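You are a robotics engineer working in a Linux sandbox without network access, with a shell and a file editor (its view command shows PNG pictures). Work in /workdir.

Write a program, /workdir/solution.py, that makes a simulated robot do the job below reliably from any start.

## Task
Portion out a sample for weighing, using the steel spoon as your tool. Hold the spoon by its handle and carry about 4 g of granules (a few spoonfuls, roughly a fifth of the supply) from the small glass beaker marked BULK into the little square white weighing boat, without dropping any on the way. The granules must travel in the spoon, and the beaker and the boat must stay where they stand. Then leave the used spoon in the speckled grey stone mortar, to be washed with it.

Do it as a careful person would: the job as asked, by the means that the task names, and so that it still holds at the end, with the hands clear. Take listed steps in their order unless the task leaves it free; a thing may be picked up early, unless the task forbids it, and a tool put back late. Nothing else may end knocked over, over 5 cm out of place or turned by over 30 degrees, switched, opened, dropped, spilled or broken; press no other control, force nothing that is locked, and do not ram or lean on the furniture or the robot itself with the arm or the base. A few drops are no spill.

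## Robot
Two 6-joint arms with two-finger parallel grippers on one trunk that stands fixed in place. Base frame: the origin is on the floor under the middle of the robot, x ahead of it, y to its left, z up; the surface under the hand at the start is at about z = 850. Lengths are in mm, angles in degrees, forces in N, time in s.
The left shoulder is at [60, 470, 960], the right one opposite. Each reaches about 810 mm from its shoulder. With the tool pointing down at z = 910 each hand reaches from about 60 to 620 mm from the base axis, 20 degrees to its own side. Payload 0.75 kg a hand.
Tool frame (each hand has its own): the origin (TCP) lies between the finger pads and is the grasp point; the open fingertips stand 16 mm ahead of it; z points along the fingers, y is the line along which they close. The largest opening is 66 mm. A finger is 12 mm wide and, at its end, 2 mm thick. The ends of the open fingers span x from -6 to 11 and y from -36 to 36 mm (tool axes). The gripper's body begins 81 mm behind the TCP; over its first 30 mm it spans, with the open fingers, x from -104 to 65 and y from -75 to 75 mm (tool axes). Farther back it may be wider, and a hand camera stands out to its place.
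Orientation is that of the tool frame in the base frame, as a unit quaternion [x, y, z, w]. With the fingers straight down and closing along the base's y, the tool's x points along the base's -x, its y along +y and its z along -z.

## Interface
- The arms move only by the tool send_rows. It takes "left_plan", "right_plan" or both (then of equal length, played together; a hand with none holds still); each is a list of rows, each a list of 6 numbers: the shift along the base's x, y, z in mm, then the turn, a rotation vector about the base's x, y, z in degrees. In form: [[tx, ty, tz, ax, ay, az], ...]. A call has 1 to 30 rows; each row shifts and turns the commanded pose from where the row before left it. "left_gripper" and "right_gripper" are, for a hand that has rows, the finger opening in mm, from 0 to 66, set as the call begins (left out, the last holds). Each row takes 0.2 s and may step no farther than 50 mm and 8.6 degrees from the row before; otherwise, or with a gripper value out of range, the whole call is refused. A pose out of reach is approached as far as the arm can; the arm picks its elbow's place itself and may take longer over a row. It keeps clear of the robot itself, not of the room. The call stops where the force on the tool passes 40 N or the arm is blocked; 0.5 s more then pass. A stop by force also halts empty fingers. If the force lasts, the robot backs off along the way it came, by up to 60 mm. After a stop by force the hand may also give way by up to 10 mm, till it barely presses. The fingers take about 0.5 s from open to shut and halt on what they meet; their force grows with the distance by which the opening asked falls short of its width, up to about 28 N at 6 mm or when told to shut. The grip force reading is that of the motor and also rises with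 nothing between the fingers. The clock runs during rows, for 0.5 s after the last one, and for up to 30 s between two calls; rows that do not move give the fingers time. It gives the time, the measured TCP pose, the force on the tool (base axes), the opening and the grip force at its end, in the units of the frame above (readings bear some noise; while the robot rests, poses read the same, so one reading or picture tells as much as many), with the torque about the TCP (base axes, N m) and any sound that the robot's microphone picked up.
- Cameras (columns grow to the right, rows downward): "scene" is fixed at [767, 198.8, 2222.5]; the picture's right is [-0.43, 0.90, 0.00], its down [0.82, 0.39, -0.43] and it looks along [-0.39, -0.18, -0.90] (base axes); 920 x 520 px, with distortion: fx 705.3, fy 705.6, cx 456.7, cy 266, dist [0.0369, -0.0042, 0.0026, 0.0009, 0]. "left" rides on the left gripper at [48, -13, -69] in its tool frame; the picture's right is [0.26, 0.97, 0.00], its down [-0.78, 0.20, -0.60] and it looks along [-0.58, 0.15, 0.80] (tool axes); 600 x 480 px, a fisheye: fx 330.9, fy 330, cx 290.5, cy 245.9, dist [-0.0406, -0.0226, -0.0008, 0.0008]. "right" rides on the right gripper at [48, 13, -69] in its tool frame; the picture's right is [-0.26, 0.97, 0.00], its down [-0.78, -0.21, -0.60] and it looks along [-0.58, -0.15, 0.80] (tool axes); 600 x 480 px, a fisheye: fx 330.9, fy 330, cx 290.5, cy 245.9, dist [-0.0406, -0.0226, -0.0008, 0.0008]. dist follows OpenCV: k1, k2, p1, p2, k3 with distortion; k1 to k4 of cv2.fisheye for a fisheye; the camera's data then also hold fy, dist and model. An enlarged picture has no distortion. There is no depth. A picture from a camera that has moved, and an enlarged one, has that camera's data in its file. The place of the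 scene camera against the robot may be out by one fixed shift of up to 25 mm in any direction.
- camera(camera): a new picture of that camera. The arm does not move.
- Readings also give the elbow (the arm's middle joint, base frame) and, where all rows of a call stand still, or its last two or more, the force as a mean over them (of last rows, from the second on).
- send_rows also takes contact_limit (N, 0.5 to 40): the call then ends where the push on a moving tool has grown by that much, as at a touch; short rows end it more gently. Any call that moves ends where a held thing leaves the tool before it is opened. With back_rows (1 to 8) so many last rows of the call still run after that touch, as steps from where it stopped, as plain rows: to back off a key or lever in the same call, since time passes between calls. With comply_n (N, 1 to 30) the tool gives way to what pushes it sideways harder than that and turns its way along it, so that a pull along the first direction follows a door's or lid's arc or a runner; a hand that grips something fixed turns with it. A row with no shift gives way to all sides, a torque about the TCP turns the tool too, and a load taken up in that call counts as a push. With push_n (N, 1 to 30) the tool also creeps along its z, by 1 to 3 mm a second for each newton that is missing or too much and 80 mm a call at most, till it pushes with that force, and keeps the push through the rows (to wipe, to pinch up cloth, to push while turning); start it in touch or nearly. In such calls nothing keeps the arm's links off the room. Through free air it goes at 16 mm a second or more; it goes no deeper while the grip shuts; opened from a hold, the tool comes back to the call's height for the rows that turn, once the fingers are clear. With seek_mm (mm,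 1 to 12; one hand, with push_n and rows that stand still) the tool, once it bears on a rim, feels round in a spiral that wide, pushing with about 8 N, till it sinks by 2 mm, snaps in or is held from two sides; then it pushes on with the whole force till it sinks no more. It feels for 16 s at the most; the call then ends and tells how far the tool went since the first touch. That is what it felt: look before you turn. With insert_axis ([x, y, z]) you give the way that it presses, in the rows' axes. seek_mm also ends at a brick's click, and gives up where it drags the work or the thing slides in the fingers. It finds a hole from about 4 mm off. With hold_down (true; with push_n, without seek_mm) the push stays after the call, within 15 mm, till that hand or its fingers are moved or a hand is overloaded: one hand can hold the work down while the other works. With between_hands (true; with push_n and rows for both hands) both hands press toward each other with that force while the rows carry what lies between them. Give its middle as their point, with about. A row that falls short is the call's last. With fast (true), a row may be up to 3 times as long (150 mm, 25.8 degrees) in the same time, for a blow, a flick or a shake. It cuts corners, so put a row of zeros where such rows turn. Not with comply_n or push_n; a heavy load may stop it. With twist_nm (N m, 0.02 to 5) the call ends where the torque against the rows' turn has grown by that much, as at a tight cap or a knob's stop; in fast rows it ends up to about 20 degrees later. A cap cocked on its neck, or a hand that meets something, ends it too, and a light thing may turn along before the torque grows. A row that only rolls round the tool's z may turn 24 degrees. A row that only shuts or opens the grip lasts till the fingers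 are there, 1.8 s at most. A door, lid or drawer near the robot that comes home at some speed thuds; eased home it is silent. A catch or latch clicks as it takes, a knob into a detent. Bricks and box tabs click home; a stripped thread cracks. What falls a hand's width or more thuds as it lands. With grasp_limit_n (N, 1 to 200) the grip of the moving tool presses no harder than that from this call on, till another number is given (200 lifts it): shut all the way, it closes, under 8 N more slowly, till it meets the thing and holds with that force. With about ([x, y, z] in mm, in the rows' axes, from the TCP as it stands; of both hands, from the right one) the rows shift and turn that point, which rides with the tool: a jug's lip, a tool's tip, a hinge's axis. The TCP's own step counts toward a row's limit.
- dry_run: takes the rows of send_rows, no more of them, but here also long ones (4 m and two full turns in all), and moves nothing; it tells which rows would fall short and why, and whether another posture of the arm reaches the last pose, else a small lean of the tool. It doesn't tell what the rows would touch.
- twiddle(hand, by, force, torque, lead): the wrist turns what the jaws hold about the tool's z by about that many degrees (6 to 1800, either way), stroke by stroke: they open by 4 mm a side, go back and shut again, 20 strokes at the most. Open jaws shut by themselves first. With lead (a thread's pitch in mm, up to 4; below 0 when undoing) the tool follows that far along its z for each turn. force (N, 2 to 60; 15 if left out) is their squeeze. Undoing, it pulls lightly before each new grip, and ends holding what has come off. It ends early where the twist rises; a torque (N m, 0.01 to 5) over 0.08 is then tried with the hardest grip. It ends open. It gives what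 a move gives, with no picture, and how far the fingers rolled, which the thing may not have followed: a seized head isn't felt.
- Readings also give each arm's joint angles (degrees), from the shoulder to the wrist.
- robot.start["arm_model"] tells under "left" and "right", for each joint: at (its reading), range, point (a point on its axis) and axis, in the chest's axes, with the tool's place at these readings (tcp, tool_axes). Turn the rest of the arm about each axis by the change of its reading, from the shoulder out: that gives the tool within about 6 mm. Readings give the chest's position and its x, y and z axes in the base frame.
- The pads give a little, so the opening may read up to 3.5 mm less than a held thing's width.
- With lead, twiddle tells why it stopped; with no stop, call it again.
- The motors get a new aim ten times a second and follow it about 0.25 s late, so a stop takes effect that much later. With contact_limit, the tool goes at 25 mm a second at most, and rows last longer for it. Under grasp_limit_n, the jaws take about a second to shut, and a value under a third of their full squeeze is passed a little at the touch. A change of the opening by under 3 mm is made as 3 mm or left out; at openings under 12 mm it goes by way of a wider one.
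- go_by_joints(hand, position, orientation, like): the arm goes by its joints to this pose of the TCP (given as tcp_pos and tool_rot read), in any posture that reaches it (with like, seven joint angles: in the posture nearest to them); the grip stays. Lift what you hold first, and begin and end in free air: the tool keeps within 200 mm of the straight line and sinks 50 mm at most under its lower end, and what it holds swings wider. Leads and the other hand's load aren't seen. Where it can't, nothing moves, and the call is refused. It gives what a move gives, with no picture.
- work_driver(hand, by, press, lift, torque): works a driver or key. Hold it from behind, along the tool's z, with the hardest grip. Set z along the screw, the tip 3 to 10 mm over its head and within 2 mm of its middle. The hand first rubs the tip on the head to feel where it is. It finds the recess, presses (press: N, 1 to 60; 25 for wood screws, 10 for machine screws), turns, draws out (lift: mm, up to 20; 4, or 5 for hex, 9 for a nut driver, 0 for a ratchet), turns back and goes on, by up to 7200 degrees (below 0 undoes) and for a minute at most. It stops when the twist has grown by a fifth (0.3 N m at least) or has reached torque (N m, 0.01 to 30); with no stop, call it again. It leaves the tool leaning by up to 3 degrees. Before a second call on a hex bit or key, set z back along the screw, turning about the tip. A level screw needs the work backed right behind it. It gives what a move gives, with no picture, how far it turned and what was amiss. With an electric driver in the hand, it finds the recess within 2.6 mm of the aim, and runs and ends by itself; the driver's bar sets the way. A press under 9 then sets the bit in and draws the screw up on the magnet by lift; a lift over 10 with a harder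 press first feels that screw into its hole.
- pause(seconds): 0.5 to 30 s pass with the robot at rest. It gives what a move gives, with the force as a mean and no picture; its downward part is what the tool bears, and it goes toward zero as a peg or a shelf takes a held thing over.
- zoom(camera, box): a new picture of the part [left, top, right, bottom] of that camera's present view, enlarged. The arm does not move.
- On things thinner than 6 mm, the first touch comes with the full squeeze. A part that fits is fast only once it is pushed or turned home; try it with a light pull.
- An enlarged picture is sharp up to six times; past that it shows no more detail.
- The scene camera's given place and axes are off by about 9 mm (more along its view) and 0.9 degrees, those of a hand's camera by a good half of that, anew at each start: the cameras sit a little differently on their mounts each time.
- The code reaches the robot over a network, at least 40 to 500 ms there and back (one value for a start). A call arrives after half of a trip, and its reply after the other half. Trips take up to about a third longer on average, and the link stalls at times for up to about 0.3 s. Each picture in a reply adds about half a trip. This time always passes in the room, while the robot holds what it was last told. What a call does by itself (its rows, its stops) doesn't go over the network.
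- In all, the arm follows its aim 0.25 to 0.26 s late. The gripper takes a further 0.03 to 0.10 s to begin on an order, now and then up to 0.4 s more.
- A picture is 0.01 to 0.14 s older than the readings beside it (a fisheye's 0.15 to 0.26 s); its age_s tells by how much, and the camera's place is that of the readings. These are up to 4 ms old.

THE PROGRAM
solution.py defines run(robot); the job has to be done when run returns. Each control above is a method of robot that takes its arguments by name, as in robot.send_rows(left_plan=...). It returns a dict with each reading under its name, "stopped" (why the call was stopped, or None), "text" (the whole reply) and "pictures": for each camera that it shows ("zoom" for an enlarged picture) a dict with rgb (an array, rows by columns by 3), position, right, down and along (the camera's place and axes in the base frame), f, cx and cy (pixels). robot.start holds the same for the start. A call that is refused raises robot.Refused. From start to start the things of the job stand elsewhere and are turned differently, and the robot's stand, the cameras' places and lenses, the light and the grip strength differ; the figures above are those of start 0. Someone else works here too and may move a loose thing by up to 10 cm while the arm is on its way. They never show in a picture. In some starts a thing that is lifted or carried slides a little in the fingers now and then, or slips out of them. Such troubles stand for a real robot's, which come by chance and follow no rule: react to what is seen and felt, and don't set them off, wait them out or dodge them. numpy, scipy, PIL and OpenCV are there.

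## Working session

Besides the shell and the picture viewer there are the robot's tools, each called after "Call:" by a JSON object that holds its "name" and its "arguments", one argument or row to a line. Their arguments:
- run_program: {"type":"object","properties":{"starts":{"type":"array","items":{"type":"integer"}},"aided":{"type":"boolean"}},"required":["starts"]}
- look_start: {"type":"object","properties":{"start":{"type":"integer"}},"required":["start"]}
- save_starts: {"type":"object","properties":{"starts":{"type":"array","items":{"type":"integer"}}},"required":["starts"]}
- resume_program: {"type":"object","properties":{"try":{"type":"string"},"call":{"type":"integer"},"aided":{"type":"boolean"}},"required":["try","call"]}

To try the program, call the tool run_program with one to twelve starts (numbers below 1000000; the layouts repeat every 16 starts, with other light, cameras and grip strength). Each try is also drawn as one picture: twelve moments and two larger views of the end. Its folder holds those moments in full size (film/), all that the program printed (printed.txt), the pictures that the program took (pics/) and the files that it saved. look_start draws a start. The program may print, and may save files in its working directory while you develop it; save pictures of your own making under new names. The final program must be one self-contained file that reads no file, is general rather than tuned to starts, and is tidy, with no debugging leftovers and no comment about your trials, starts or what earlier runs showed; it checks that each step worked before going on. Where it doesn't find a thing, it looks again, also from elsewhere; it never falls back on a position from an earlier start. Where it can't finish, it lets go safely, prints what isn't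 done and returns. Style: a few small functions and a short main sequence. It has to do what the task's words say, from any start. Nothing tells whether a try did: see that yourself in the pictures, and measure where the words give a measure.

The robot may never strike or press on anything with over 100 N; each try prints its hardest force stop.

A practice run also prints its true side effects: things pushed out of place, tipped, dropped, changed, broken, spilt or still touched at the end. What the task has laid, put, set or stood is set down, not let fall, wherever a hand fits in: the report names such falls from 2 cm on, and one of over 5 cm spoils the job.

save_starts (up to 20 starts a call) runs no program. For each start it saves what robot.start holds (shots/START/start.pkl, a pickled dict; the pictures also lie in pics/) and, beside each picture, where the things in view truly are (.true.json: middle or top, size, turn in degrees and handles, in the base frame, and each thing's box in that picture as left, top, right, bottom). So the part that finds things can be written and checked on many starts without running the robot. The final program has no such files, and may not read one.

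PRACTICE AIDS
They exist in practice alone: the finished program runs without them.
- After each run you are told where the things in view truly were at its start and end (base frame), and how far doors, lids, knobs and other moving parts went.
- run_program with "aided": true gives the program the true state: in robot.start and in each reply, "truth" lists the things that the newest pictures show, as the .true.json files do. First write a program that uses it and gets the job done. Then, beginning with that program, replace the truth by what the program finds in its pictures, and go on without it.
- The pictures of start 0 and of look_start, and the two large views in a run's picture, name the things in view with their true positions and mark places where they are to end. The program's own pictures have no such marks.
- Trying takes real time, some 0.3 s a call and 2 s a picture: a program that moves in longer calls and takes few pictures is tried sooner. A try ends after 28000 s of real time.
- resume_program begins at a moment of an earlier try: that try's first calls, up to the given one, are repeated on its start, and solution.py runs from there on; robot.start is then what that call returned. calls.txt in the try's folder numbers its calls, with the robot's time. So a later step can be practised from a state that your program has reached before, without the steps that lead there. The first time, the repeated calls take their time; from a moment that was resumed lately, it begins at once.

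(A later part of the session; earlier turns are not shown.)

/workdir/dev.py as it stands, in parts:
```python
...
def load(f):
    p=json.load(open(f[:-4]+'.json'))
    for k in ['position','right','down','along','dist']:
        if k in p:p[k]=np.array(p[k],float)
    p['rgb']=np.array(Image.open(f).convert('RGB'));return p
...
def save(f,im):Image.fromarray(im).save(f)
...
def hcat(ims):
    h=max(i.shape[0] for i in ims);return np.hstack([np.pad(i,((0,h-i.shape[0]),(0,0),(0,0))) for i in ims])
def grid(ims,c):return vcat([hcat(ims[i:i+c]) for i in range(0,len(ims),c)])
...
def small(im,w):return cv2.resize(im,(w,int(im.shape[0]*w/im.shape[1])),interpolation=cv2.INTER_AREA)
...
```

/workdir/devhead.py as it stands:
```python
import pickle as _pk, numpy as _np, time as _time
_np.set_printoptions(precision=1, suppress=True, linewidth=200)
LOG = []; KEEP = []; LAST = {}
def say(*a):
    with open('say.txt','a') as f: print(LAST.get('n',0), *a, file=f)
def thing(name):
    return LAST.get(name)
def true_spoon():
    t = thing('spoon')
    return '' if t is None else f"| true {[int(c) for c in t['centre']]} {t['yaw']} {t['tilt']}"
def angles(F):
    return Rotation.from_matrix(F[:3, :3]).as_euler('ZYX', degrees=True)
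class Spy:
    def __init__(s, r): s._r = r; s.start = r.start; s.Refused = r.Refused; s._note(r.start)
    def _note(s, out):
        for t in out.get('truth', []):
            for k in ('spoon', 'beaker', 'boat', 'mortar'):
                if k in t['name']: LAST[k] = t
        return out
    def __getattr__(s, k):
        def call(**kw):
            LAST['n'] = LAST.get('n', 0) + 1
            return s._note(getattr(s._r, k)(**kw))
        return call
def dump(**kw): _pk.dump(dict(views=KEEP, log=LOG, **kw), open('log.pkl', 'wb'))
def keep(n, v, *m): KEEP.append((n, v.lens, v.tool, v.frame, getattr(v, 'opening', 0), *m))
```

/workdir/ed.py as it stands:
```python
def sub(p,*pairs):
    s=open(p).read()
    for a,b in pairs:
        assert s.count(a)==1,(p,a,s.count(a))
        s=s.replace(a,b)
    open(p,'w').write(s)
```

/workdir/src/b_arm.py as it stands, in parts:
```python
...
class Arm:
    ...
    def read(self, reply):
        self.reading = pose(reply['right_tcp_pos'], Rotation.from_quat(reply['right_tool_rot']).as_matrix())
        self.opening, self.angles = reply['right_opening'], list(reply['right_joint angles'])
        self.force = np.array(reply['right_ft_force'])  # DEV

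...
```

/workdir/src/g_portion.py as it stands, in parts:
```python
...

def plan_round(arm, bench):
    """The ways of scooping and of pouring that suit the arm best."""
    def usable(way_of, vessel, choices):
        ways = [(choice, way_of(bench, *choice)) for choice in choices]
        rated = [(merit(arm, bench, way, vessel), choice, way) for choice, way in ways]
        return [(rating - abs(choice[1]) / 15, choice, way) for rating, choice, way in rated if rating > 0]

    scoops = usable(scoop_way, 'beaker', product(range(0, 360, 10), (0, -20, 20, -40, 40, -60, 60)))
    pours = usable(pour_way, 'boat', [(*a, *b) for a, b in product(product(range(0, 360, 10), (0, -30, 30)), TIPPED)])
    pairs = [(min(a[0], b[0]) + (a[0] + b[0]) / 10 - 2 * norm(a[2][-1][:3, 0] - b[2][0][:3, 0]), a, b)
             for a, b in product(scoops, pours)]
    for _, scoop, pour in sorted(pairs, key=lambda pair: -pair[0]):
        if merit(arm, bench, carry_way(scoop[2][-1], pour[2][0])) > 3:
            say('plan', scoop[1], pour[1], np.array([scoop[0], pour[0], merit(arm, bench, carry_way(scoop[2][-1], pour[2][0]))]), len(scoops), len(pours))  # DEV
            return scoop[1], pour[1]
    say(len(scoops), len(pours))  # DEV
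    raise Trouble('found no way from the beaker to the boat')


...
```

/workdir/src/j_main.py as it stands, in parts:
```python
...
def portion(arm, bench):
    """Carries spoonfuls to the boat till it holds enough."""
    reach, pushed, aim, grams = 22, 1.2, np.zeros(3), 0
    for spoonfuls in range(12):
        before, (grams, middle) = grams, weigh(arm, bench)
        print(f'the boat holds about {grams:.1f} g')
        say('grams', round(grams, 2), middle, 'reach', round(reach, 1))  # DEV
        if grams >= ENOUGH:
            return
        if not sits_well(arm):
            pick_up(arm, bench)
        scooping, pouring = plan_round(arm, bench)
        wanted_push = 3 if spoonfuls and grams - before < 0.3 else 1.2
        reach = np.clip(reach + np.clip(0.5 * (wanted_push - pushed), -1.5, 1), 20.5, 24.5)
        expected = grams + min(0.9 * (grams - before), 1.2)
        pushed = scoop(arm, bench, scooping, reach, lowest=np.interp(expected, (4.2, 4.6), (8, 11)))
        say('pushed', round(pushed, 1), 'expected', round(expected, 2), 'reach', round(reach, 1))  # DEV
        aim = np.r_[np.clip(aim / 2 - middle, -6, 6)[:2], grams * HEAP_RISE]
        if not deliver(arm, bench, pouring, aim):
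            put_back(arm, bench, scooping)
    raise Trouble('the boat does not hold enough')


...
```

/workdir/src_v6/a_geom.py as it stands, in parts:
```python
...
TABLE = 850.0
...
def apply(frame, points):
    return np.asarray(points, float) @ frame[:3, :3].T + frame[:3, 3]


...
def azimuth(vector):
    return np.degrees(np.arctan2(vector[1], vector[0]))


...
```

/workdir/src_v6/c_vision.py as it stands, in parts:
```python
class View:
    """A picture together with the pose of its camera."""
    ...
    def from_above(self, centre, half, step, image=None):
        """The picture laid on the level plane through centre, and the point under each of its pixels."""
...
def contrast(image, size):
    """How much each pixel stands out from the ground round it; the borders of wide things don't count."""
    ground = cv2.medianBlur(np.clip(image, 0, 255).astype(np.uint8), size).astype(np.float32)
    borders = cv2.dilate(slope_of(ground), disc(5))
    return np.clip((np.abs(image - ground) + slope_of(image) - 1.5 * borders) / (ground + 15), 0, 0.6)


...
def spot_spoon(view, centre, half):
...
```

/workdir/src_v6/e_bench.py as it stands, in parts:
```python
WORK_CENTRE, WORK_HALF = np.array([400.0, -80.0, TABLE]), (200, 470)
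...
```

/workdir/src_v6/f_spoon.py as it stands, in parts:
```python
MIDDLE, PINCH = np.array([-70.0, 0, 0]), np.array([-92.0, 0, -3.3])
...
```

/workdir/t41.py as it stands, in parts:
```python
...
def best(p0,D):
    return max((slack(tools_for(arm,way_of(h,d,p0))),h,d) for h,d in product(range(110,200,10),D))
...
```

```bash
cd /workdir && python - <<'E'
from ed import sub
sub('src/g_portion.py',
("""def plan_round(arm, bench):
    \"\"\"The ways of scooping and of pouring that suit the arm best.\"\"\"
""","""def plan_round(arm, bench, last):
    \"\"\"The ways of scooping and of pouring that suit the arm best; the last ones stay while they are about as good.\"\"\"
"""),
("""        return [(rating - abs(choice[1]) / 15, choice, way) for rating, choice, way in rated if rating > 0]
""","""        return [(rating - abs(choice[1]) / 15 + 1.5 * (choice in last), choice, way)
                for rating, choice, way in rated if rating > 0]
"""))
sub('src/j_main.py',
("    reach, pushed, aim, grams = 22, 1.2, np.zeros(3), 0\n","    reach, pushed, aim, grams, scooping, pouring = 22, 1.2, np.zeros(3), 0, None, None\n"),
("plan_round(arm, bench)","plan_round(arm, bench, (scooping, pouring))"))
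E
python build.py final && awk 'length>120' solution.py; cp solution.py final_v7.py; cp -r src src_v7; diff final_v6.py final_v7.py; python -m pyflakes solution.py 2>&1 | head
```

```text
902,903c902,904
< def merit(arm, bench, spoons):
<     """Positive where the arm can take the spoon through these poses; the more room, the higher."""
---
> def merit(arm, bench, spoons, inside=None):
>     """Positive where the arm can take the spoon through these poses, clear of all but the vessel that it works in.
>     The more room, the higher. Pouring needs a wider margin, as its aim varies."""
908,909c909,910
<     rooms = (bench.room(tools, HAND_POINTS) - 8, bench.room(tools, FINGER_POINTS, but=['beaker']),
<              bench.room(spoons, SPOON_POINTS, margin=4, but=['beaker', 'boat']) * 4)
---
>     rooms = (bench.room(tools, HAND_POINTS) - 8, bench.room(tools, FINGER_POINTS, but=[inside]),
>              bench.room(spoons, SPOON_POINTS, margin=18 if inside == 'boat' else 6, but=[inside]) * 4)
913,915c914,916
< def plan_round(arm, bench):
<     """The ways of scooping and of pouring that suit the arm best."""
<     def usable(way_of, choices):
---
> def plan_round(arm, bench, last):
>     """The ways of scooping and of pouring that suit the arm best; the last ones stay while they are about as good."""
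>     def usable(way_of, vessel, choices):
917,918c918,920
<         rated = [(merit(arm, bench, way), choice, way) for choice, way in ways]
<         return [(rating - abs(choice[1]) / 15, choice, way) for rating, choice, way in rated if rating > 0]
---
>         rated = [(merit(arm, bench, way, vessel), choice, way) for choice, way in ways]
>         return [(rating - abs(choice[1]) / 15 + 1.5 * (choice in last), choice, way)
>                 for rating, choice, way in rated if rating > 0]
920,921c922,923
<     scoops = usable(scoop_way, product(range(0, 360, 10), (0, -20, 20, -40, 40, -60, 60)))
<     pours = usable(pour_way, [(*a, *b) for a, b in product(product(range(0, 360, 10), (0, -30, 30)), TIPPED)])
---
>     scoops = usable(scoop_way, 'beaker', product(range(0, 360, 10), (0, -20, 20, -40, 40, -60, 60)))
>     pours = usable(pour_way, 'boat', [(*a, *b) for a, b in product(product(range(0, 360, 10), (0, -30, 30)), TIPPED)])
957c959
<     return next((turned for turned in spoons if merit(arm, bench, [spoon, turned]) > 3), spoon)
---
>     return next((turned for turned in spoons if merit(arm, bench, [spoon, turned], 'boat') > 3), spoon)
1120c1122
<     reach, pushed, aim, grams = 22, 1.2, np.zeros(3), 0
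---
>     reach, pushed, aim, grams, scooping, pouring = 22, 1.2, np.zeros(3), 0, None, None
1128c1130
<         scooping, pouring = plan_round(arm, bench)
---
>         scooping, pouring = plan_round(arm, bench, (scooping, pouring))
python3.13: No module named pyflakes
```

Call:
{"name": "run_program", "arguments": {
  "starts": [264,265,266,267,268,269,270,271,272,273,275,278]
}}

```text
start 264: the program ran to its end; ended at 517 s after 255 calls; force stops 0; side effects: none; picture: runs/093_start264/film.png
truly, at the start (base frame, mm): sampling spoon middle [341.0, -200.0, 857.0], turned 107.0 degrees; beaker middle [447.0, -77.0, 886.0], turned -154.0 degrees; weighing boat middle [321.0, 52.0, 858.0], turned -70.0 degrees; mortar middle [323.0, 266.0, 895.0], turned 101.0 degrees
truly, at the end (base frame, mm): sampling spoon middle [311.0, 250.0, 917.0], turned 54.0 degrees; beaker middle [440.0, -72.0, 886.0], turned -155.0 degrees; weighing boat middle [321.0, 51.0, 858.0], turned -69.0 degrees; mortar middle [323.0, 266.0, 895.0], turned 101.0 degrees; bench towel middle [371.0, 798.0, 851.0], its own corners [[250.0, 949.0, 852.0], [258.0, 651.0, 852.0], [482.0, 652.0, 851.0], [473.0, 949.0, 851.0]], 100% lying open; blister pouch middle [578.0, 620.0, 854.0], turned -96.0 degrees; granulate jar cap middle [548.0, -400.0, 927.0], turned -96.0 degrees; release card middle [518.0, -620.0, 851.0], turned -86.0 degrees; blister pouch middle [578.0, 730.0, 854.0], turned -91.0 degrees; granulate jar middle [548.0, -400.0, 891.0], turned -96.0 degrees
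truly, parts that move: prep bench fourth drawer slides from 0 (shut) to 380 (open) mm: 0 at the start, 0 to 0 on the way, 0 at the end
the boat holds about 0.0 g
the boat holds about 1.6 g
the boat holds about 2.5 g
the boat holds about 2.6 g
the boat holds about 3.3 g
the boat holds about 3.8 g

start 265: the program ran to its end; ended at 440 s after 220 calls; force stops 0; side effects: none; picture: runs/093_start265/film.png
truly, at the start (base frame, mm): sampling spoon middle [476.0, -339.0, 857.0], turned 146.0 degrees; beaker middle [440.0, -68.0, 886.0], turned -62.0 degrees; weighing boat middle [284.0, -41.0, 858.0], turned 152.0 degrees; mortar middle [325.0, 215.0, 895.0], turned -122.0 degrees; granulate jar cap middle [548.0, -450.0, 927.0], turned -96.0 degrees; granulate jar middle [548.0, -450.0, 891.0], turned -96.0 degrees
truly, at the end (base frame, mm): sampling spoon middle [342.0, 178.0, 929.0], turned 110.0 degrees; beaker middle [435.0, -64.0, 886.0], turned -64.0 degrees; weighing boat middle [284.0, -41.0, 858.0], turned 152.0 degrees; mortar middle [325.0, 215.0, 895.0], turned -123.0 degrees; bench towel middle [371.0, 748.0, 851.0], its own corners [[250.0, 899.0, 852.0], [258.0, 601.0, 852.0], [482.0, 602.0, 851.0], [473.0, 899.0, 851.0]], 100% lying open; granulate jar cap middle [548.0, -450.0, 927.0], turned -96.0 degrees; blister pouch middle [578.0, 570.0, 854.0], turned -96.0 degrees; granulate jar middle [548.0, -450.0, 891.0], turned -96.0 degrees; release card middle [518.0, -670.0, 851.0], turned -86.0 degrees
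truly, parts that move: prep bench fourth drawer slides from 0 (shut) to 380 (open) mm: 0 at the start, 0 to 0 on the way, 0 at the end; prep bench third top drawer slides from 0 (shut) to 380 (open) mm: 0 at the start, 0 to 0 on the way, 0 at the end
the boat holds about 0.0 g
the boat holds about 1.2 g
the boat holds about 2.7 g
the boat holds about 3.4 g
the boat holds about 3.8 g

start 266: the program ran to its end; ended at 519 s after 231 calls; force stops 0; side effects: none; picture: runs/093_start266/film.png
truly, at the start (base frame, mm): sampling spoon middle [373.0, -271.0, 857.0], turned 117.0 degrees; beaker middle [320.0, -94.0, 886.0], turned 47.0 degrees; weighing boat middle [420.0, -50.0, 858.0], turned -59.0 degrees; mortar middle [440.0, 225.0, 895.0], turned -55.0 degrees; granulate jar cap middle [548.0, -450.0, 927.0], turned -96.0 degrees; granulate jar middle [548.0, -450.0, 891.0], turned -96.0 degrees
truly, at the end (base frame, mm): sampling spoon middle [448.0, 186.0, 928.0], turned 99.0 degrees; beaker middle [318.0, -92.0, 886.0], turned 47.0 degrees; weighing boat middle [420.0, -50.0, 858.0], turned -59.0 degrees; mortar middle [440.0, 225.0, 895.0], turned -55.0 degrees; bench towel middle [371.0, 748.0, 851.0], its own corners [[250.0, 899.0, 852.0], [259.0, 601.0, 852.0], [482.0, 602.0, 851.0], [474.0, 898.0, 851.0]], 100% lying open; granulate jar cap middle [548.0, -450.0, 927.0], turned -96.0 degrees; blister pouch middle [579.0, 570.0, 854.0], turned -96.0 degrees; granulate jar middle [548.0, -450.0, 891.0], turned -96.0 degrees; release card middle [518.0, -670.0, 851.0], turned -86.0 degrees; blister pouch middle [579.0, 680.0, 854.0], turned -91.0 degrees; blister pouch middle [579.0, 790.0, 854.0], turned -86.0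 degrees
the boat holds about 0.0 g
the boat holds about 0.9 g
the boat holds about 1.9 g
the boat holds about 2.9 g
the boat holds about 3.3 g
the boat holds about 3.9 g

start 267: the program ran to its end; ended at 434 s after 196 calls; force stops 0; side effects: none; picture: runs/093_start267/film.png
truly, at the start (base frame, mm): sampling spoon middle [365.0, -379.0, 857.0], turned -18.0 degrees; beaker middle [358.0, -254.0, 886.0], turned 171.0 degrees; weighing boat middle [333.0, -99.0, 858.0], turned -135.0 degrees; mortar middle [464.0, 145.0, 895.0], turned -178.0 degrees; blister pouch middle [628.0, 520.0, 854.0], turned -96.0 degrees; bench towel middle [421.0, 698.0, 851.0], its own corners [[300.0, 849.0, 852.0], [308.0, 551.0, 852.0], [532.0, 552.0, 851.0], [523.0, 849.0, 851.0]], 100% lying open; blister pouch middle [628.0, 630.0, 854.0], turned -91.0 degrees; granulate jar cap middle [598.0, -500.0, 927.0], turned -96.0 degrees; granulate jar middle [598.0, -500.0, 891.0], turned -96.0 degrees
truly, at the end (base frame, mm): sampling spoon middle [475.0, 117.0, 924.0], turned 104.0 degrees; beaker middle [354.0, -248.0, 886.0], turned 171.0 degrees; weighing boat middle [333.0, -99.0, 858.0], turned -135.0 degrees; mortar middle [464.0, 145.0, 895.0], turned -178.0 degrees; bench towel middle [421.0, 698.0, 851.0], its own corners [[300.0, 849.0, 852.0], [308.0, 551.0, 852.0], [532.0, 552.0, 851.0], [523.0, 849.0, 851.0]], 100% lying open; granulate jar cap middle [598.0, -500.0, 927.0], turned -96.0 degrees; blister pouch middle [628.0, 520.0, 854.0], turned -96.0 degrees; blister pouch middle [628.0, 630.0, 854.0], turned -91.0 degrees; granulate jar middle [598.0, -500.0, 891.0], turned -96.0 degrees
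truly, parts that move: prep bench fourth drawer slides from 0 (shut) to 380 (open) mm: 0 at the start, 0 to 0 on the way, 0 at the end
the boat holds about 0.0 g
the boat holds about 1.5 g
the boat holds about 2.4 g
the boat holds about 3.0 g
the boat holds about 3.9 g

start 268: the program ran to its end; ended at 442 s after 196 calls; force stops 0; side effects: none; picture: runs/093_start268/film.png
truly, at the start (base frame, mm): sampling spoon middle [381.0, -347.0, 857.0], turned 167.0 degrees; beaker middle [331.0, -251.0, 886.0], turned -83.0 degrees; weighing boat middle [379.0, -38.0, 858.0], turned -69.0 degrees; mortar middle [410.0, 92.0, 895.0], turned 1.0 degrees; blister pouch middle [579.0, 520.0, 854.0], turned -96.0 degrees; granulate jar cap middle [548.0, -500.0, 927.0], turned -96.0 degrees; bench towel middle [371.0, 698.0, 851.0], its own corners [[250.0, 849.0, 852.0], [259.0, 551.0, 852.0], [482.0, 552.0, 851.0], [474.0, 848.0, 851.0]], 100% lying open; blister pouch middle [579.0, 630.0, 854.0], turned -91.0 degrees; granulate jar middle [548.0, -500.0, 891.0], turned -96.0 degrees; test sieve middle [667.0, -270.0, 867.0], turned -90.0 degrees; blister pouch middle [579.0, 740.0, 854.0], turned -86.0 degrees; test sieve middle [667.0, -400.0, 867.0], turned -90.0 degrees; test sieve middle [667.0, -140.0, 867.0], turned -90.0 degrees; prep bench fourth drawer middle [444.0, -260.0, 692.0], slid to 0.0 (shut 0.0, open 380.0)
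truly, at the end (base frame, mm): sampling spoon middle [427.0, 74.0, 921.0], turned 124.0 degrees; beaker middle [328.0, -245.0, 886.0], turned -83.0 degrees; weighing boat middle [379.0, -38.0, 858.0], turned -69.0 degrees; mortar middle [410.0, 92.0, 895.0], turned 1.0 degrees; bench towel middle [371.0, 698.0, 851.0], its own corners [[250.0, 849.0, 852.0], [259.0, 551.0, 852.0], [482.0, 552.0, 851.0], [474.0, 848.0, 851.0]], 100% lying open; granulate jar cap middle [548.0, -500.0, 927.0], turned -96.0 degrees; blister pouch middle [579.0, 520.0, 854.0], turned -96.0 degrees; granulate jar middle [548.0, -500.0, 891.0], turned -96.0 degrees; blister pouch middle [579.0, 630.0, 854.0], turned -91.0 degrees; release card middle [518.0, -720.0, 851.0], turned -86.0 degrees; blister pouch middle [579.0, 740.0, 854.0], turned -86.0 degrees
truly, parts that move: prep bench fourth drawer slides from 0 (shut) to 380 (open) mm: 0 at the start, 0 to 0 on the way, 0 at the end; prep bench third top drawer slides from 0 (shut) to 380 (open) mm: 0 at the start, 0 to 0 on the way, 0 at the end; prep bench fifth drawer slides from 0 (shut) to 380 (open) mm: 0 at the start, 0 to 0 on the way, 0 at the end
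the boat holds about 0.0 g
the boat holds about 1.7 g
the boat holds about 2.9 g
the boat holds about 3.6 g
the boat holds about 4.2 g

start 269: the program ran to its end; ended at 495 s after 246 calls; force stops 0; side effects: none; picture: runs/093_start269/film.png
truly, at the start (base frame, mm): sampling spoon middle [314.0, -372.0, 857.0], turned -4.0 degrees; beaker middle [385.0, -235.0, 886.0], turned -160.0 degrees; weighing boat middle [348.0, -4.0, 858.0], turned -105.0 degrees; mortar middle [320.0, 231.0, 895.0], turned -139.0 degrees; blister pouch middle [579.0, 520.0, 854.0], turned -96.0 degrees; bench towel middle [371.0, 698.0, 851.0], its own corners [[250.0, 849.0, 852.0], [259.0, 551.0, 852.0], [482.0, 552.0, 851.0], [474.0, 848.0, 851.0]], 100% lying open; blister pouch middle [579.0, 630.0, 854.0], turned -91.0 degrees; granulate jar cap middle [548.0, -500.0, 927.0], turned -96.0 degrees; granulate jar middle [548.0, -500.0, 891.0], turned -96.0 degrees; blister pouch middle [579.0, 740.0, 854.0], turned -86.0 degrees; test sieve middle [668.0, -270.0, 867.0], turned -90.0 degrees
truly, at the end (base frame, mm): sampling spoon middle [314.0, -372.0, 857.0], turned -4.0 degrees; beaker middle [385.0, -235.0, 886.0], turned -160.0 degrees; weighing boat middle [348.0, -4.0, 858.0], turned -105.0 degrees; mortar middle [320.0, 231.0, 895.0], turned -139.0 degrees; bench towel middle [371.0, 698.0, 851.0], its own corners [[250.0, 849.0, 852.0], [259.0, 551.0, 852.0], [482.0, 552.0, 851.0], [474.0, 848.0, 851.0]], 100% lying open; granulate jar cap middle [548.0, -500.0, 927.0], turned -96.0 degrees; blister pouch middle [579.0, 520.0, 854.0], turned -96.0 degrees; blister pouch middle [579.0, 630.0, 854.0], turned -91.0 degrees; granulate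 jar middle [548.0, -500.0, 891.0], turned -96.0 degrees; release card middle [518.0, -720.0, 851.0], turned -86.0 degrees; blister pouch middle [579.0, 740.0, 854.0], turned -86.0 degrees
truly, parts that move: prep bench fourth drawer slides from 0 (shut) to 380 (open) mm: 0 at the start, 0 to 0 on the way, 0 at the end; prep bench third top drawer slides from 0 (shut) to 380 (open) mm: 0 at the start, 0 to 0 on the way, 0 at the end; prep bench fifth drawer slides from 0 (shut) to 380 (open) mm: 0 at the start, 0 to 0 on the way, 0 at the end
the boat holds about 0.0 g
portion: the spoon was not found on the bench
the boat holds about 0.0 g
portion: the spoon was not found on the bench
the boat holds about 0.0 g
portion: the spoon was not found on the bench
the boat holds about 0.0 g
portion: the spoon was not found on the bench
the boat holds about 0.0 g
portion: the spoon was not found on the bench
stow: the spoon was not found on the bench
stow: the spoon was not found on the bench
stow: the spoon was not found on the bench
stow: the spoon was not found on the bench
Not done: the boat does not hold about 4 g of granules.
Not done: the spoon is not in the mortar.

start 270: the program ran to its end; ended at 436 s after 183 calls; force stops 0; side effects: none; picture: runs/093_start270/film.png
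truly, at the start (base frame, mm): sampling spoon middle [391.0, -313.0, 857.0], turned 135.0 degrees; beaker middle [251.0, -85.0, 886.0], turned 162.0 degrees; weighing boat middle [361.0, -31.0, 858.0], turned 33.0 degrees; mortar middle [275.0, 129.0, 895.0], turned 74.0 degrees; granulate jar cap middle [498.0, -450.0, 927.0], turned -96.0 degrees; granulate jar middle [498.0, -450.0, 891.0], turned -96.0 degrees; funnel middle [648.0, 80.0, 912.0], turned -90.0 degrees; test sieve middle [648.0, -220.0, 867.0], turned -90.0 degrees; prep bench fourth drawer middle [394.0, -210.0, 692.0], slid to 0.0 (shut 0.0, open 380.0); test sieve middle [648.0, -90.0, 867.0], turned -90.0 degrees
truly, at the end (base frame, mm): sampling spoon middle [300.0, 118.0, 923.0], turned 153.0 degrees; beaker middle [249.0, -79.0, 886.0], turned 163.0 degrees; weighing boat middle [361.0, -31.0, 858.0], turned 33.0 degrees; mortar middle [275.0, 129.0, 895.0], turned 74.0 degrees; bench towel middle [321.0, 748.0, 851.0], its own corners [[200.0, 899.0, 852.0], [209.0, 601.0, 852.0], [432.0, 602.0, 851.0], [424.0, 898.0, 851.0]], 100% lying open; granulate jar cap middle [498.0, -450.0, 927.0], turned -96.0 degrees; blister pouch middle [529.0, 570.0, 854.0], turned -96.0 degrees; granulate jar middle [498.0, -450.0, 891.0], turned -96.0 degrees; release card middle [468.0, -670.0, 851.0], turned -86.0 degrees; blister pouch middle [529.0, 680.0, 854.0], turned -91.0 degrees
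truly, parts that move: prep bench fourth drawer slides from 0 (shut) to 380 (open) mm: 0 at the start, 0 to 0 on the way, 0 at the end; prep bench third top drawer slides from 0 (shut) to 380 (open) mm: 0 at the start, 0 to 0 on the way, 0 at the end; prep bench fifth drawer slides from 0 (shut) to 380 (open) mm: 0 at the start, 0 to 0 on the way, 0 at the end
the boat holds about 0.0 g
the boat holds about 2.1 g
the boat holds about 3.1 g
the boat holds about 3.9 g

start 271: the program ran to its end; ended at 446 s after 221 calls; force stops 0; side effects: none; picture: runs/093_start271/film.png
truly, at the start (base frame, mm): sampling spoon middle [351.0, -250.0, 857.0], turned -100.0 degrees; beaker middle [365.0, -127.0, 886.0], turned 75.0 degrees; weighing boat middle [481.0, 36.0, 858.0], turned 80.0 degrees; mortar middle [374.0, 175.0, 895.0], turned 99.0 degrees; granulate jar cap middle [598.0, -450.0, 927.0], turned -96.0 degrees
truly, at the end (base frame, mm): sampling spoon middle [396.0, 162.0, 922.0], turned 136.0 degrees; beaker middle [364.0, -117.0, 886.0], turned 77.0 degrees; weighing boat middle [481.0, 36.0, 858.0], turned 80.0 degrees; mortar middle [374.0, 175.0, 895.0], turned 99.0 degrees; bench towel middle [421.0, 748.0, 851.0], its own corners [[300.0, 899.0, 852.0], [308.0, 601.0, 852.0], [532.0, 602.0, 851.0], [523.0, 899.0, 851.0]], 100% lying open; granulate jar cap middle [598.0, -450.0, 927.0], turned -96.0 degrees; blister pouch middle [628.0, 570.0, 854.0], turned -96.0 degrees; granulate jar middle [598.0, -450.0, 891.0], turned -96.0 degrees; release card middle [568.0, -670.0, 851.0], turned -86.0 degrees
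truly, parts that move: prep bench fourth drawer slides from 0 (shut) to 380 (open) mm: 0 at the start, 0 to 0 on the way, 0 at the end; prep bench third top drawer slides from 0 (shut) to 380 (open) mm: 0 at the start, 0 to 0 on the way, 0 at the end; prep bench fifth drawer slides from 0 (shut) to 380 (open) mm: 0 at the start, 0 to 0 on the way, 0 at the end
the boat holds about 0.0 g
the boat holds about 1.7 g
the boat holds about 2.7 g
the boat holds about 3.3 g
the boat holds about 4.0 g

start 272: the program ran to its end; ended at 447 s after 202 calls; force stops 0; side effects: none; picture: runs/093_start272/film.png
truly, at the start (base frame, mm): sampling spoon middle [358.0, -390.0, 857.0], turned 176.0 degrees; beaker middle [429.0, -215.0, 886.0], turned -27.0 degrees; weighing boat middle [374.0, -35.0, 858.0], turned 178.0 degrees; mortar middle [368.0, 181.0, 895.0], turned -114.0 degrees; blister pouch middle [578.0, 520.0, 854.0], turned -96.0 degrees; bench towel middle [371.0, 698.0, 851.0], its own corners [[250.0, 849.0, 852.0], [258.0, 551.0, 852.0], [482.0, 552.0, 851.0], [473.0, 849.0, 851.0]], 100% lying open; blister pouch middle [578.0, 630.0, 854.0], turned -91.0 degrees; granulate jar cap middle [548.0, -500.0, 927.0], turned -96.0 degrees; granulate jar middle [548.0, -500.0, 891.0], turned -96.0 degrees; blister pouch middle [578.0, 740.0, 854.0], turned -86.0 degrees
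truly, at the end (base frame, mm): sampling spoon middle [347.0, 189.0, 920.0], turned 1.0 degrees; beaker middle [430.0, -209.0, 886.0], turned -27.0 degrees; weighing boat middle [374.0, -35.0, 858.0], turned 178.0 degrees; mortar middle [368.0, 181.0, 895.0], turned -114.0 degrees; bench towel middle [371.0, 698.0, 851.0], its own corners [[250.0, 849.0, 852.0], [258.0, 551.0, 852.0], [482.0, 552.0, 851.0], [473.0, 849.0, 851.0]], 100% lying open; granulate jar cap middle [548.0, -500.0, 927.0], turned -96.0 degrees; blister pouch middle [578.0, 520.0, 854.0], turned -96.0 degrees; blister pouch middle [578.0, 630.0, 854.0], turned -91.0 degrees; granulate jar middle [548.0, -500.0, 891.0], turned -96.0 degrees; release card middle [518.0, -720.0, 851.0], turned -86.0 degrees; blister pouch middle [578.0, 740.0, 854.0], turned -86.0 degrees
truly, parts that move: prep bench fourth drawer slides from 0 (shut) to 380 (open) mm: 0 at the start, 0 to 0 on the way, 0 at the end
the boat holds about 0.0 g
the boat holds about 1.6 g
the boat holds about 2.8 g
the boat holds about 3.4 g
the boat holds about 4.5 g

start 273: the program ran to its end; ended at 341 s after 168 calls; force stops 0; side effects: none; picture: runs/093_start273/film.png
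truly, at the start (base frame, mm): sampling spoon middle [345.0, -227.0, 857.0], turned -76.0 degrees; beaker middle [406.0, -67.0, 886.0], turned -26.0 degrees; weighing boat middle [291.0, 24.0, 858.0], turned -179.0 degrees; mortar middle [310.0, 231.0, 895.0], turned -164.0 degrees; granulate jar cap middle [548.0, -400.0, 927.0], turned -96.0 degrees; granulate jar middle [548.0, -400.0, 891.0], turned -96.0 degrees
truly, at the end (base frame, mm): sampling spoon middle [336.0, 222.0, 923.0], turned 149.0 degrees; beaker middle [404.0, -65.0, 886.0], turned -24.0 degrees; weighing boat middle [291.0, 24.0, 858.0], turned -179.0 degrees; mortar middle [310.0, 231.0, 895.0], turned -164.0 degrees; bench towel middle [371.0, 798.0, 851.0], its own corners [[250.0, 949.0, 852.0], [259.0, 651.0, 852.0], [482.0, 652.0, 851.0], [474.0, 948.0, 851.0]], 100% lying open; blister pouch middle [579.0, 620.0, 854.0], turned -96.0 degrees; granulate jar cap middle [548.0, -400.0, 927.0], turned -96.0 degrees; release card middle [518.0, -620.0, 851.0], turned -86.0 degrees; granulate jar middle [548.0, -400.0, 891.0], turned -96.0 degrees
truly, parts that move: prep bench fourth drawer slides from 0 (shut) to 380 (open) mm: 0 at the start, 0 to 0 on the way, 0 at the end
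the boat holds about 0.0 g
the boat holds about 1.4 g
the boat holds about 2.8 g
the boat holds about 3.8 g

start 275: the program ran to its end; ended at 586 s after 267 calls; force stops 1, the hardest at 40 N; side effects: none; picture: runs/093_start275/film.png
truly, at the start (base frame, mm): sampling spoon middle [282.0, -270.0, 857.0], turned 113.0 degrees; beaker middle [294.0, -87.0, 886.0], turned -141.0 degrees; weighing boat middle [404.0, 27.0, 858.0], turned -18.0 degrees; mortar middle [413.0, 256.0, 895.0], turned -80.0 degrees; granulate jar cap middle [548.0, -350.0, 927.0], turned -96.0 degrees; granulate jar middle [548.0, -350.0, 891.0], turned -96.0 degrees
truly, at the end (base frame, mm): sampling spoon middle [414.0, 216.0, 929.0], turned 92.0 degrees; beaker middle [293.0, -86.0, 886.0], turned -139.0 degrees; weighing boat middle [404.0, 27.0, 858.0], turned -18.0 degrees; mortar middle [413.0, 256.0, 895.0], turned -80.0 degrees; marker pen middle [418.0, -770.0, 859.0], turned -60.0 degrees; release card middle [518.0, -570.0, 851.0], turned -86.0 degrees; blister pouch middle [579.0, 670.0, 854.0], turned -96.0 degrees; bench towel middle [371.0, 848.0, 851.0], its own corners [[250.0, 999.0, 852.0], [259.0, 701.0, 852.0], [482.0, 702.0, 851.0], [474.0, 998.0, 851.0]], 100% lying open; granulate jar cap middle [548.0, -350.0, 927.0], turned -96.0 degrees; granulate jar middle [548.0, -350.0, 891.0], turned -96.0 degrees
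truly, parts that move: prep bench fourth drawer slides from 0 (shut) to 380 (open) mm: 0 at the start, 0 to 0 on the way, 0 at the end
the boat holds about 0.0 g
the boat holds about 1.4 g
the boat holds about 2.0 g
the boat holds about 2.7 g
the boat holds about 3.3 g
the boat holds about 3.5 g
the boat holds about 4.2 g

start 278: the program ran to its end; ended at 439 s after 219 calls; force stops 0; side effects: none; picture: runs/093_start278/film.png
truly, at the start (base frame, mm): sampling spoon middle [323.0, -188.0, 857.0], turned -88.0 degrees; beaker middle [430.0, -141.0, 886.0], turned -179.0 degrees; weighing boat middle [341.0, -57.0, 858.0], turned 114.0 degrees; mortar middle [375.0, 126.0, 895.0], turned 1.0 degrees; granulate jar cap middle [548.0, -450.0, 927.0], turned -96.0 degrees; granulate jar middle [548.0, -450.0, 891.0], turned -96.0 degrees
truly, at the end (base frame, mm): sampling spoon middle [391.0, 105.0, 922.0], turned 115.0 degrees; beaker middle [429.0, -140.0, 886.0], turned -178.0 degrees; weighing boat middle [341.0, -58.0, 858.0], turned 114.0 degrees; mortar middle [375.0, 126.0, 895.0], turned 1.0 degrees; bench towel middle [371.0, 748.0, 851.0], its own corners [[250.0, 899.0, 852.0], [258.0, 601.0, 852.0], [482.0, 602.0, 851.0], [473.0, 899.0, 851.0]], 100% lying open; blister pouch middle [578.0, 570.0, 854.0], turned -96.0 degrees; granulate jar middle [548.0, -450.0, 891.0], turned -96.0 degrees; release card middle [518.0, -670.0, 851.0], turned -86.0 degrees
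truly, parts that move: prep bench fourth drawer slides from 0 (shut) to 380 (open) mm: 0 at the start, 0 to 0 on the way, 0 at the end; prep bench third top drawer slides from 0 (shut) to 380 (open) mm: 0 at the start, 0 to 0 on the way, 0 at the end
the boat holds about 0.0 g
the boat holds about 1.0 g
the boat holds about 2.3 g
the boat holds about 3.4 g
the boat holds about 3.8 g
```

View /workdir/runs/093_start269/film.png

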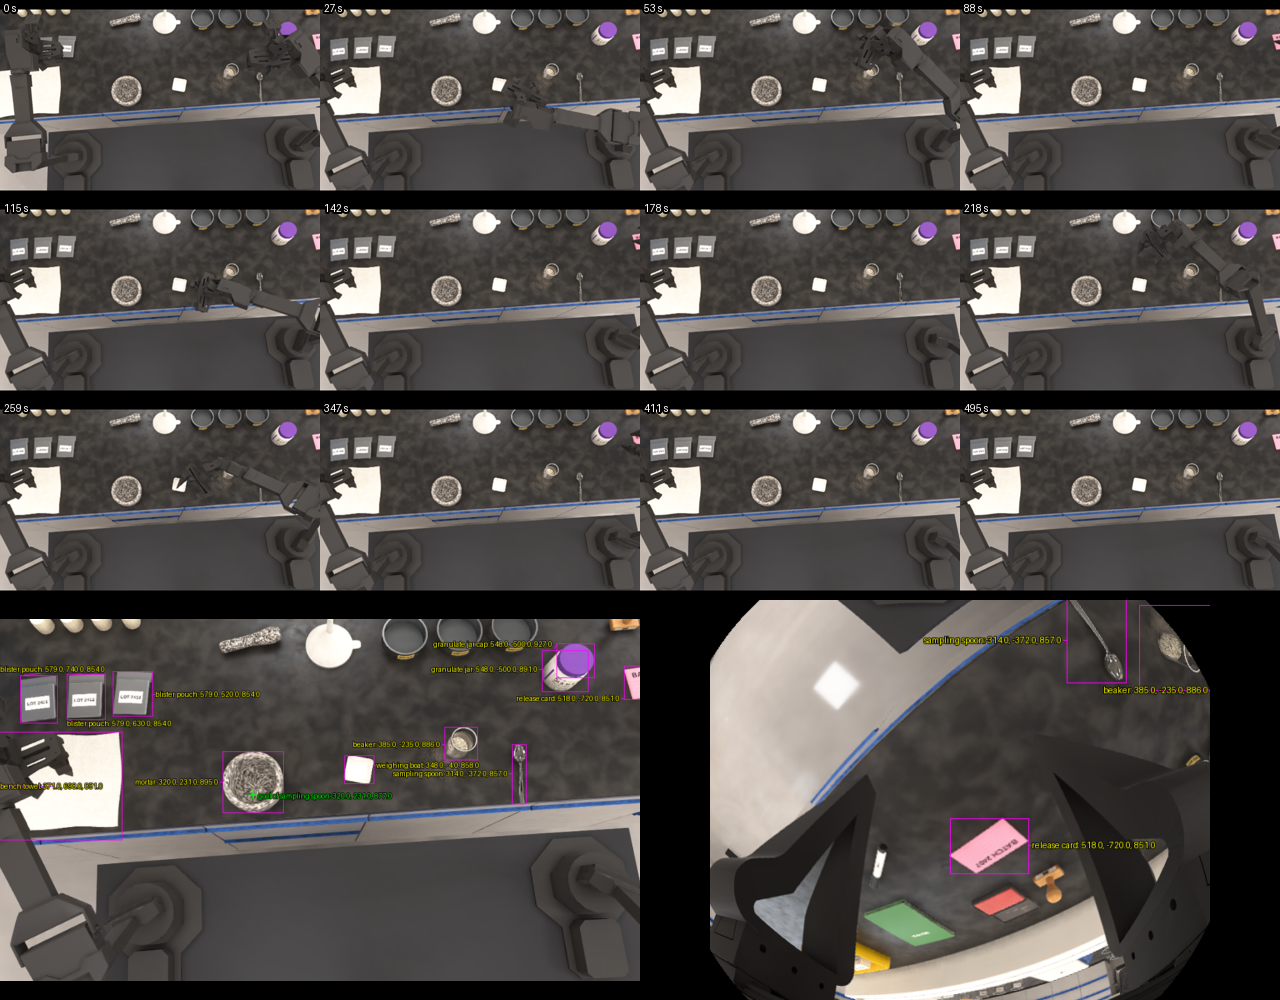

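```bash
cd /workdir && ls runs/093_start269/pics | grep png | head -60 | tr '\n' ' '; sed -n 1,90p runs/093_start269/calls.txt | cut -c1-110; cat dev.py
```

```text
000_left.png 000_right.png 000_scene.png 003_scene.png 007_right.png 010_right.png 012_right.png 015_right.png 018_right.png 021_right.png 023_right.png 026_right.png 028_right.png 029_zoom.png 032_zoom.png 035_zoom.png 037_zoom.png 040_scene.png 043_right.png 044_zoom.png 047_right.png 049_right.png 050_zoom.png 053_right.png 056_right.png 057_zoom.png 059_right.png 062_right.png 063_zoom.png 067_zoom.png 069_zoom.png 072_zoom.png 076_scene.png 079_right.png 080_zoom.png 082_right.png 085_right.png 086_zoom.png 088_right.png 091_right.png 092_zoom.png 094_right.png 096_right.png 097_zoom.png 101_zoom.png 104_zoom.png 106_zoom.png 110_scene.png 112_right.png 113_zoom.png 116_right.png 118_right.png 119_zoom.png 121_right.png 124_right.png 125_zoom.png 127_right.png 129_right.png 130_zoom.png 134_zoom.png 1 1.3 s go_by_joints
2 3.5 s go_by_joints
3 3.8 s camera
4 10.9 s send_rows
5 13.3 s send_rows
6 13.5 s camera
7 17.4 s send_rows
8 17.6 s camera
9 21.9 s send_rows
10 22.2 s camera
11 27.3 s send_rows
12 27.5 s camera
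13 33.2 s send_rows
14 33.5 s camera
15 38.4 s send_rows
16 38.6 s camera
17 42.6 s send_rows
18 42.9 s camera
19 48.0 s send_rows
20 48.3 s camera
21 52.3 s send_rows
22 52.5 s camera
23 53.3 s zoom
24 56.4 s send_rows
25 56.7 s zoom
26 59.0 s send_rows
27 59.3 s zoom
28 63.2 s send_rows
29 63.4 s zoom
30 68.6 s send_rows
31 68.8 s camera
32 75.6 s send_rows
33 75.8 s camera
34 76.3 s zoom
35 82.2 s send_rows
36 82.5 s camera
37 86.8 s send_rows
38 87.0 s camera
39 87.5 s zoom
40 91.2 s send_rows
41 91.5 s camera
42 95.0 s send_rows
43 95.3 s camera
44 95.8 s zoom
45 98.9 s send_rows
46 99.1 s camera
47 102.2 s send_rows
48 102.4 s camera
49 103.0 s zoom
50 105.3 s send_rows
51 107.7 s send_rows
52 107.9 s zoom
53 111.5 s send_rows
54 111.7 s zoom
55 115.0 s send_rows
56 115.3 s zoom
57 122.4 s send_rows
58 124.2 s send_rows
59 124.4 s camera
60 131.3 s send_rows
61 131.5 s camera
62 132.0 s zoom
63 137.9 s send_rows
64 138.1 s camera
65 142.4 s send_rows
66 142.7 s camera
67 143.2 s zoom
68 146.7 s send_rows
69 146.9 s camera
70 150.5 s send_rows
71 150.7 s camera
72 151.3 s zoom
73 154.3 s send_rows
74 154.6 s camera
75 157.7 s send_rows
76 158.0 s camera
77 158.5 s zoom
78 160.8 s send_rows
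79 163.2 s send_rows
80 163.4 s zoom
81 166.9 s send_rows
82 167.2 s zoom
83 170.5 s send_rows
84 170.7 s zoom
85 177.8 s send_rows
86 179.6 s send_rows
87 179.8 s camera
88 186.7 s send_rows
89 186.9 s camera
90 187.4 s zoom
import pickle,json,glob,time,sys,os
exec(open("/workdir/devhead.py").read());LOG=None;say=print
for f in sorted(glob.glob('/workdir/src/*.py')):exec(open(f).read())
np.set_printoptions(precision=2,suppress=True,linewidth=170)
from PIL import Image
def load(f):
    p=json.load(open(f[:-4]+'.json'))
    for k in ['position','right','down','along','dist']:
        if k in p:p[k]=np.array(p[k],float)
    p['rgb']=np.array(Image.open(f).convert('RGB'));return p
class Fake:
    def __init__(s,n):s.start=pickle.load(open(f'/workdir/shots/{n}/start.pkl','rb'))
def save(f,im):Image.fromarray(im).save(f)
def vcat(ims):
    w=max(i.shape[1] for i in ims);return np.vstack([np.pad(i,((0,0),(0,w-i.shape[1]),(0,0))) for i in ims])
def hcat(ims):
    h=max(i.shape[0] for i in ims);return np.hstack([np.pad(i,((0,h-i.shape[0]),(0,0),(0,0))) for i in ims])
def grid(ims,c):return vcat([hcat(ims[i:i+c]) for i in range(0,len(ims),c)])
def draw(view,name,frame,k=3,pad=15,reach=None,txt=''):
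    uv=view.project(apply(frame,OUTLINES[name][0]));ok=view.sees(apply(frame,OUTLINES[name][0]))
    if not ok.any():return view.rgb
    lo=np.maximum(uv[ok].min(0)-pad,0).astype(int);hi=(uv[ok].max(0)+pad).astype(int)
    im=cv2.resize(view.rgb[lo[1]:hi[1],lo[0]:hi[0]],None,fx=k,fy=k,interpolation=cv2.INTER_CUBIC)
    for p in uv[ok]:cv2.circle(im,tuple((((p-lo+.5)*k-.5)*16).astype(int)),16,(255,0,0),-1,16,4)
    if reach:
        e=find_edges(view,name,frame,reach)
        for p,w in zip(e[0],e[2]):
            if w>.4:cv2.circle(im,tuple((((p-lo+.5)*k-.5)*16).astype(int)),16,(0,255,0),-1,16,4)
    cv2.putText(im,txt,(2,14),0,.5,(255,255,0));return im
def views_of(run):
    d=pickle.load(open(f'/workdir/runs/{run}/log.pkl','rb'));out=[]
    for n,lens,tool,frame,op,*more in d["views"]:
        v=View(lens);v.tool,v.frame,v.opening,v.more=tool,frame,op,more;out.append((n,v))
    return d,out
def small(im,w):return cv2.resize(im,(w,int(im.shape[0]*w/im.shape[1])),interpolation=cv2.INTER_AREA)
def layout(n):
    T=json.load(open(f'shots/{n}/pics/000_scene.true.json'))['things']
    g=lambda k:[t for t in T if k in t['name']][0]
    b=Bench(None)
    for name,h in (('beaker',72.5),('boat',16),('mortar',90)):b.at[name]=pose([*g(name)['centre'][:2],850+h],rz(g(name)['yaw']))
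    b.note_clutter(View(Fake(n).start['pictures']['scene']))
    sp=g('spoon');S=pose([*sp['centre'][:2],859.3],rz(sp['yaw']))@pose([70,0,0])
    return b,S
def count_on_table(v,centre,half,step=.25,exclude=()):
    im,P=v.from_above(np.array(centre,float),half,step)
    bg=cv2.medianBlur(im.astype(np.uint8),101).astype(np.float32);bg=np.minimum(bg,np.median(im)*1.5)
    top=np.percentile(im[im>np.median(im)+80],70)
    m=(im>bg+.42*(top-bg))
    for c,r in exclude:m&=norm(P[...,:2]-c[:2],axis=2)>r
    n,lab,st,_=cv2.connectedComponentsWithStats(m.astype(np.uint8));A=st[1:,4]*step**2;A=A[A>4]
    one=np.median(A[A<1.45*np.percentile(A,25)])
    return np.maximum(np.round(A/one),1).sum(),A.sum()/one,one,(m*255).astype(np.uint8)
def strays(v,at,z):
    c=np.r_[(at['boat']+at['beaker'])[:2,3]/2,z+1];im,P=v.from_above(c,(170,330),.6)
    bg=cv2.medianBlur(im.astype(np.uint8),31).astype(np.float32)
    m=(im>bg*1.6+25)&(bg<np.median(im)*1.9)
    for k,r in (('boat',27),('beaker',30),('mortar',66)):
        for h in np.linspace(0,1,6):
            top=at[k][:3,3];top=np.r_[top[:2],z+(top[2]-z)*h];e=v.frame[:3,3];g=e+(top-e)*(e[2]-z)/(e[2]-top[2])
            if k=='boat':m&=np.abs((P-g)@at[k][:3,:3])[...,:2].max(-1)>32
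            else:m&=norm(P[...,:2]-g[:2],axis=2)>r+2
    n,lab,st,cen=cv2.connectedComponentsWithStats(m.astype(np.uint8))
    return [P[int(c[1]),int(c[0])] for s,c in zip(st[1:],cen[1:]) if 6<s[4]*.36<60 and max(s[2:4])<28 and P[int(c[1]),int(c[0])][0]>at['boat'][0,3]-170]
```

```bash
cd /workdir && cat > t43.py <<'E'
exec(open('dev.py').read())
r='runs/093_start269/pics/'
v=View(load(r+'040_scene.png'))
s,f,_=spot_spoon(v,WORK_CENTRE,WORK_HALF);print(s,apply(f,MIDDLE),azimuth(f[:3,0]))
s2,f2,_=spot_spoon(v,np.array([314,-372,850.]),25);print(s2,apply(f2,MIDDLE),azimuth(f2[:3,0]))
image,points=v.from_above(np.r_[WORK_CENTRE[:2],TABLE+7],np.add(WORK_HALF,82),1.5)
c=contrast(image,25)
a=np.dstack([image]*3).astype(np.uint8);b=np.dstack([c/.6*255]*3).astype(np.uint8)
save('v/a.png',hcat([a,b]))
ims=[load(r+n+'.png')['rgb'] for n in ('043_right','044_zoom','047_right','049_right','050_zoom','053_right','056_right','057_zoom')]
save('v/b.png',grid([small(i,400) for i in ims],4))
E
python t43.py
```

```text
2.4896711111068726 [226.  217.  859.3] 92.0
2.124325235684713 [ 340.5 -399.5  859.3] -8.000000000000025
```

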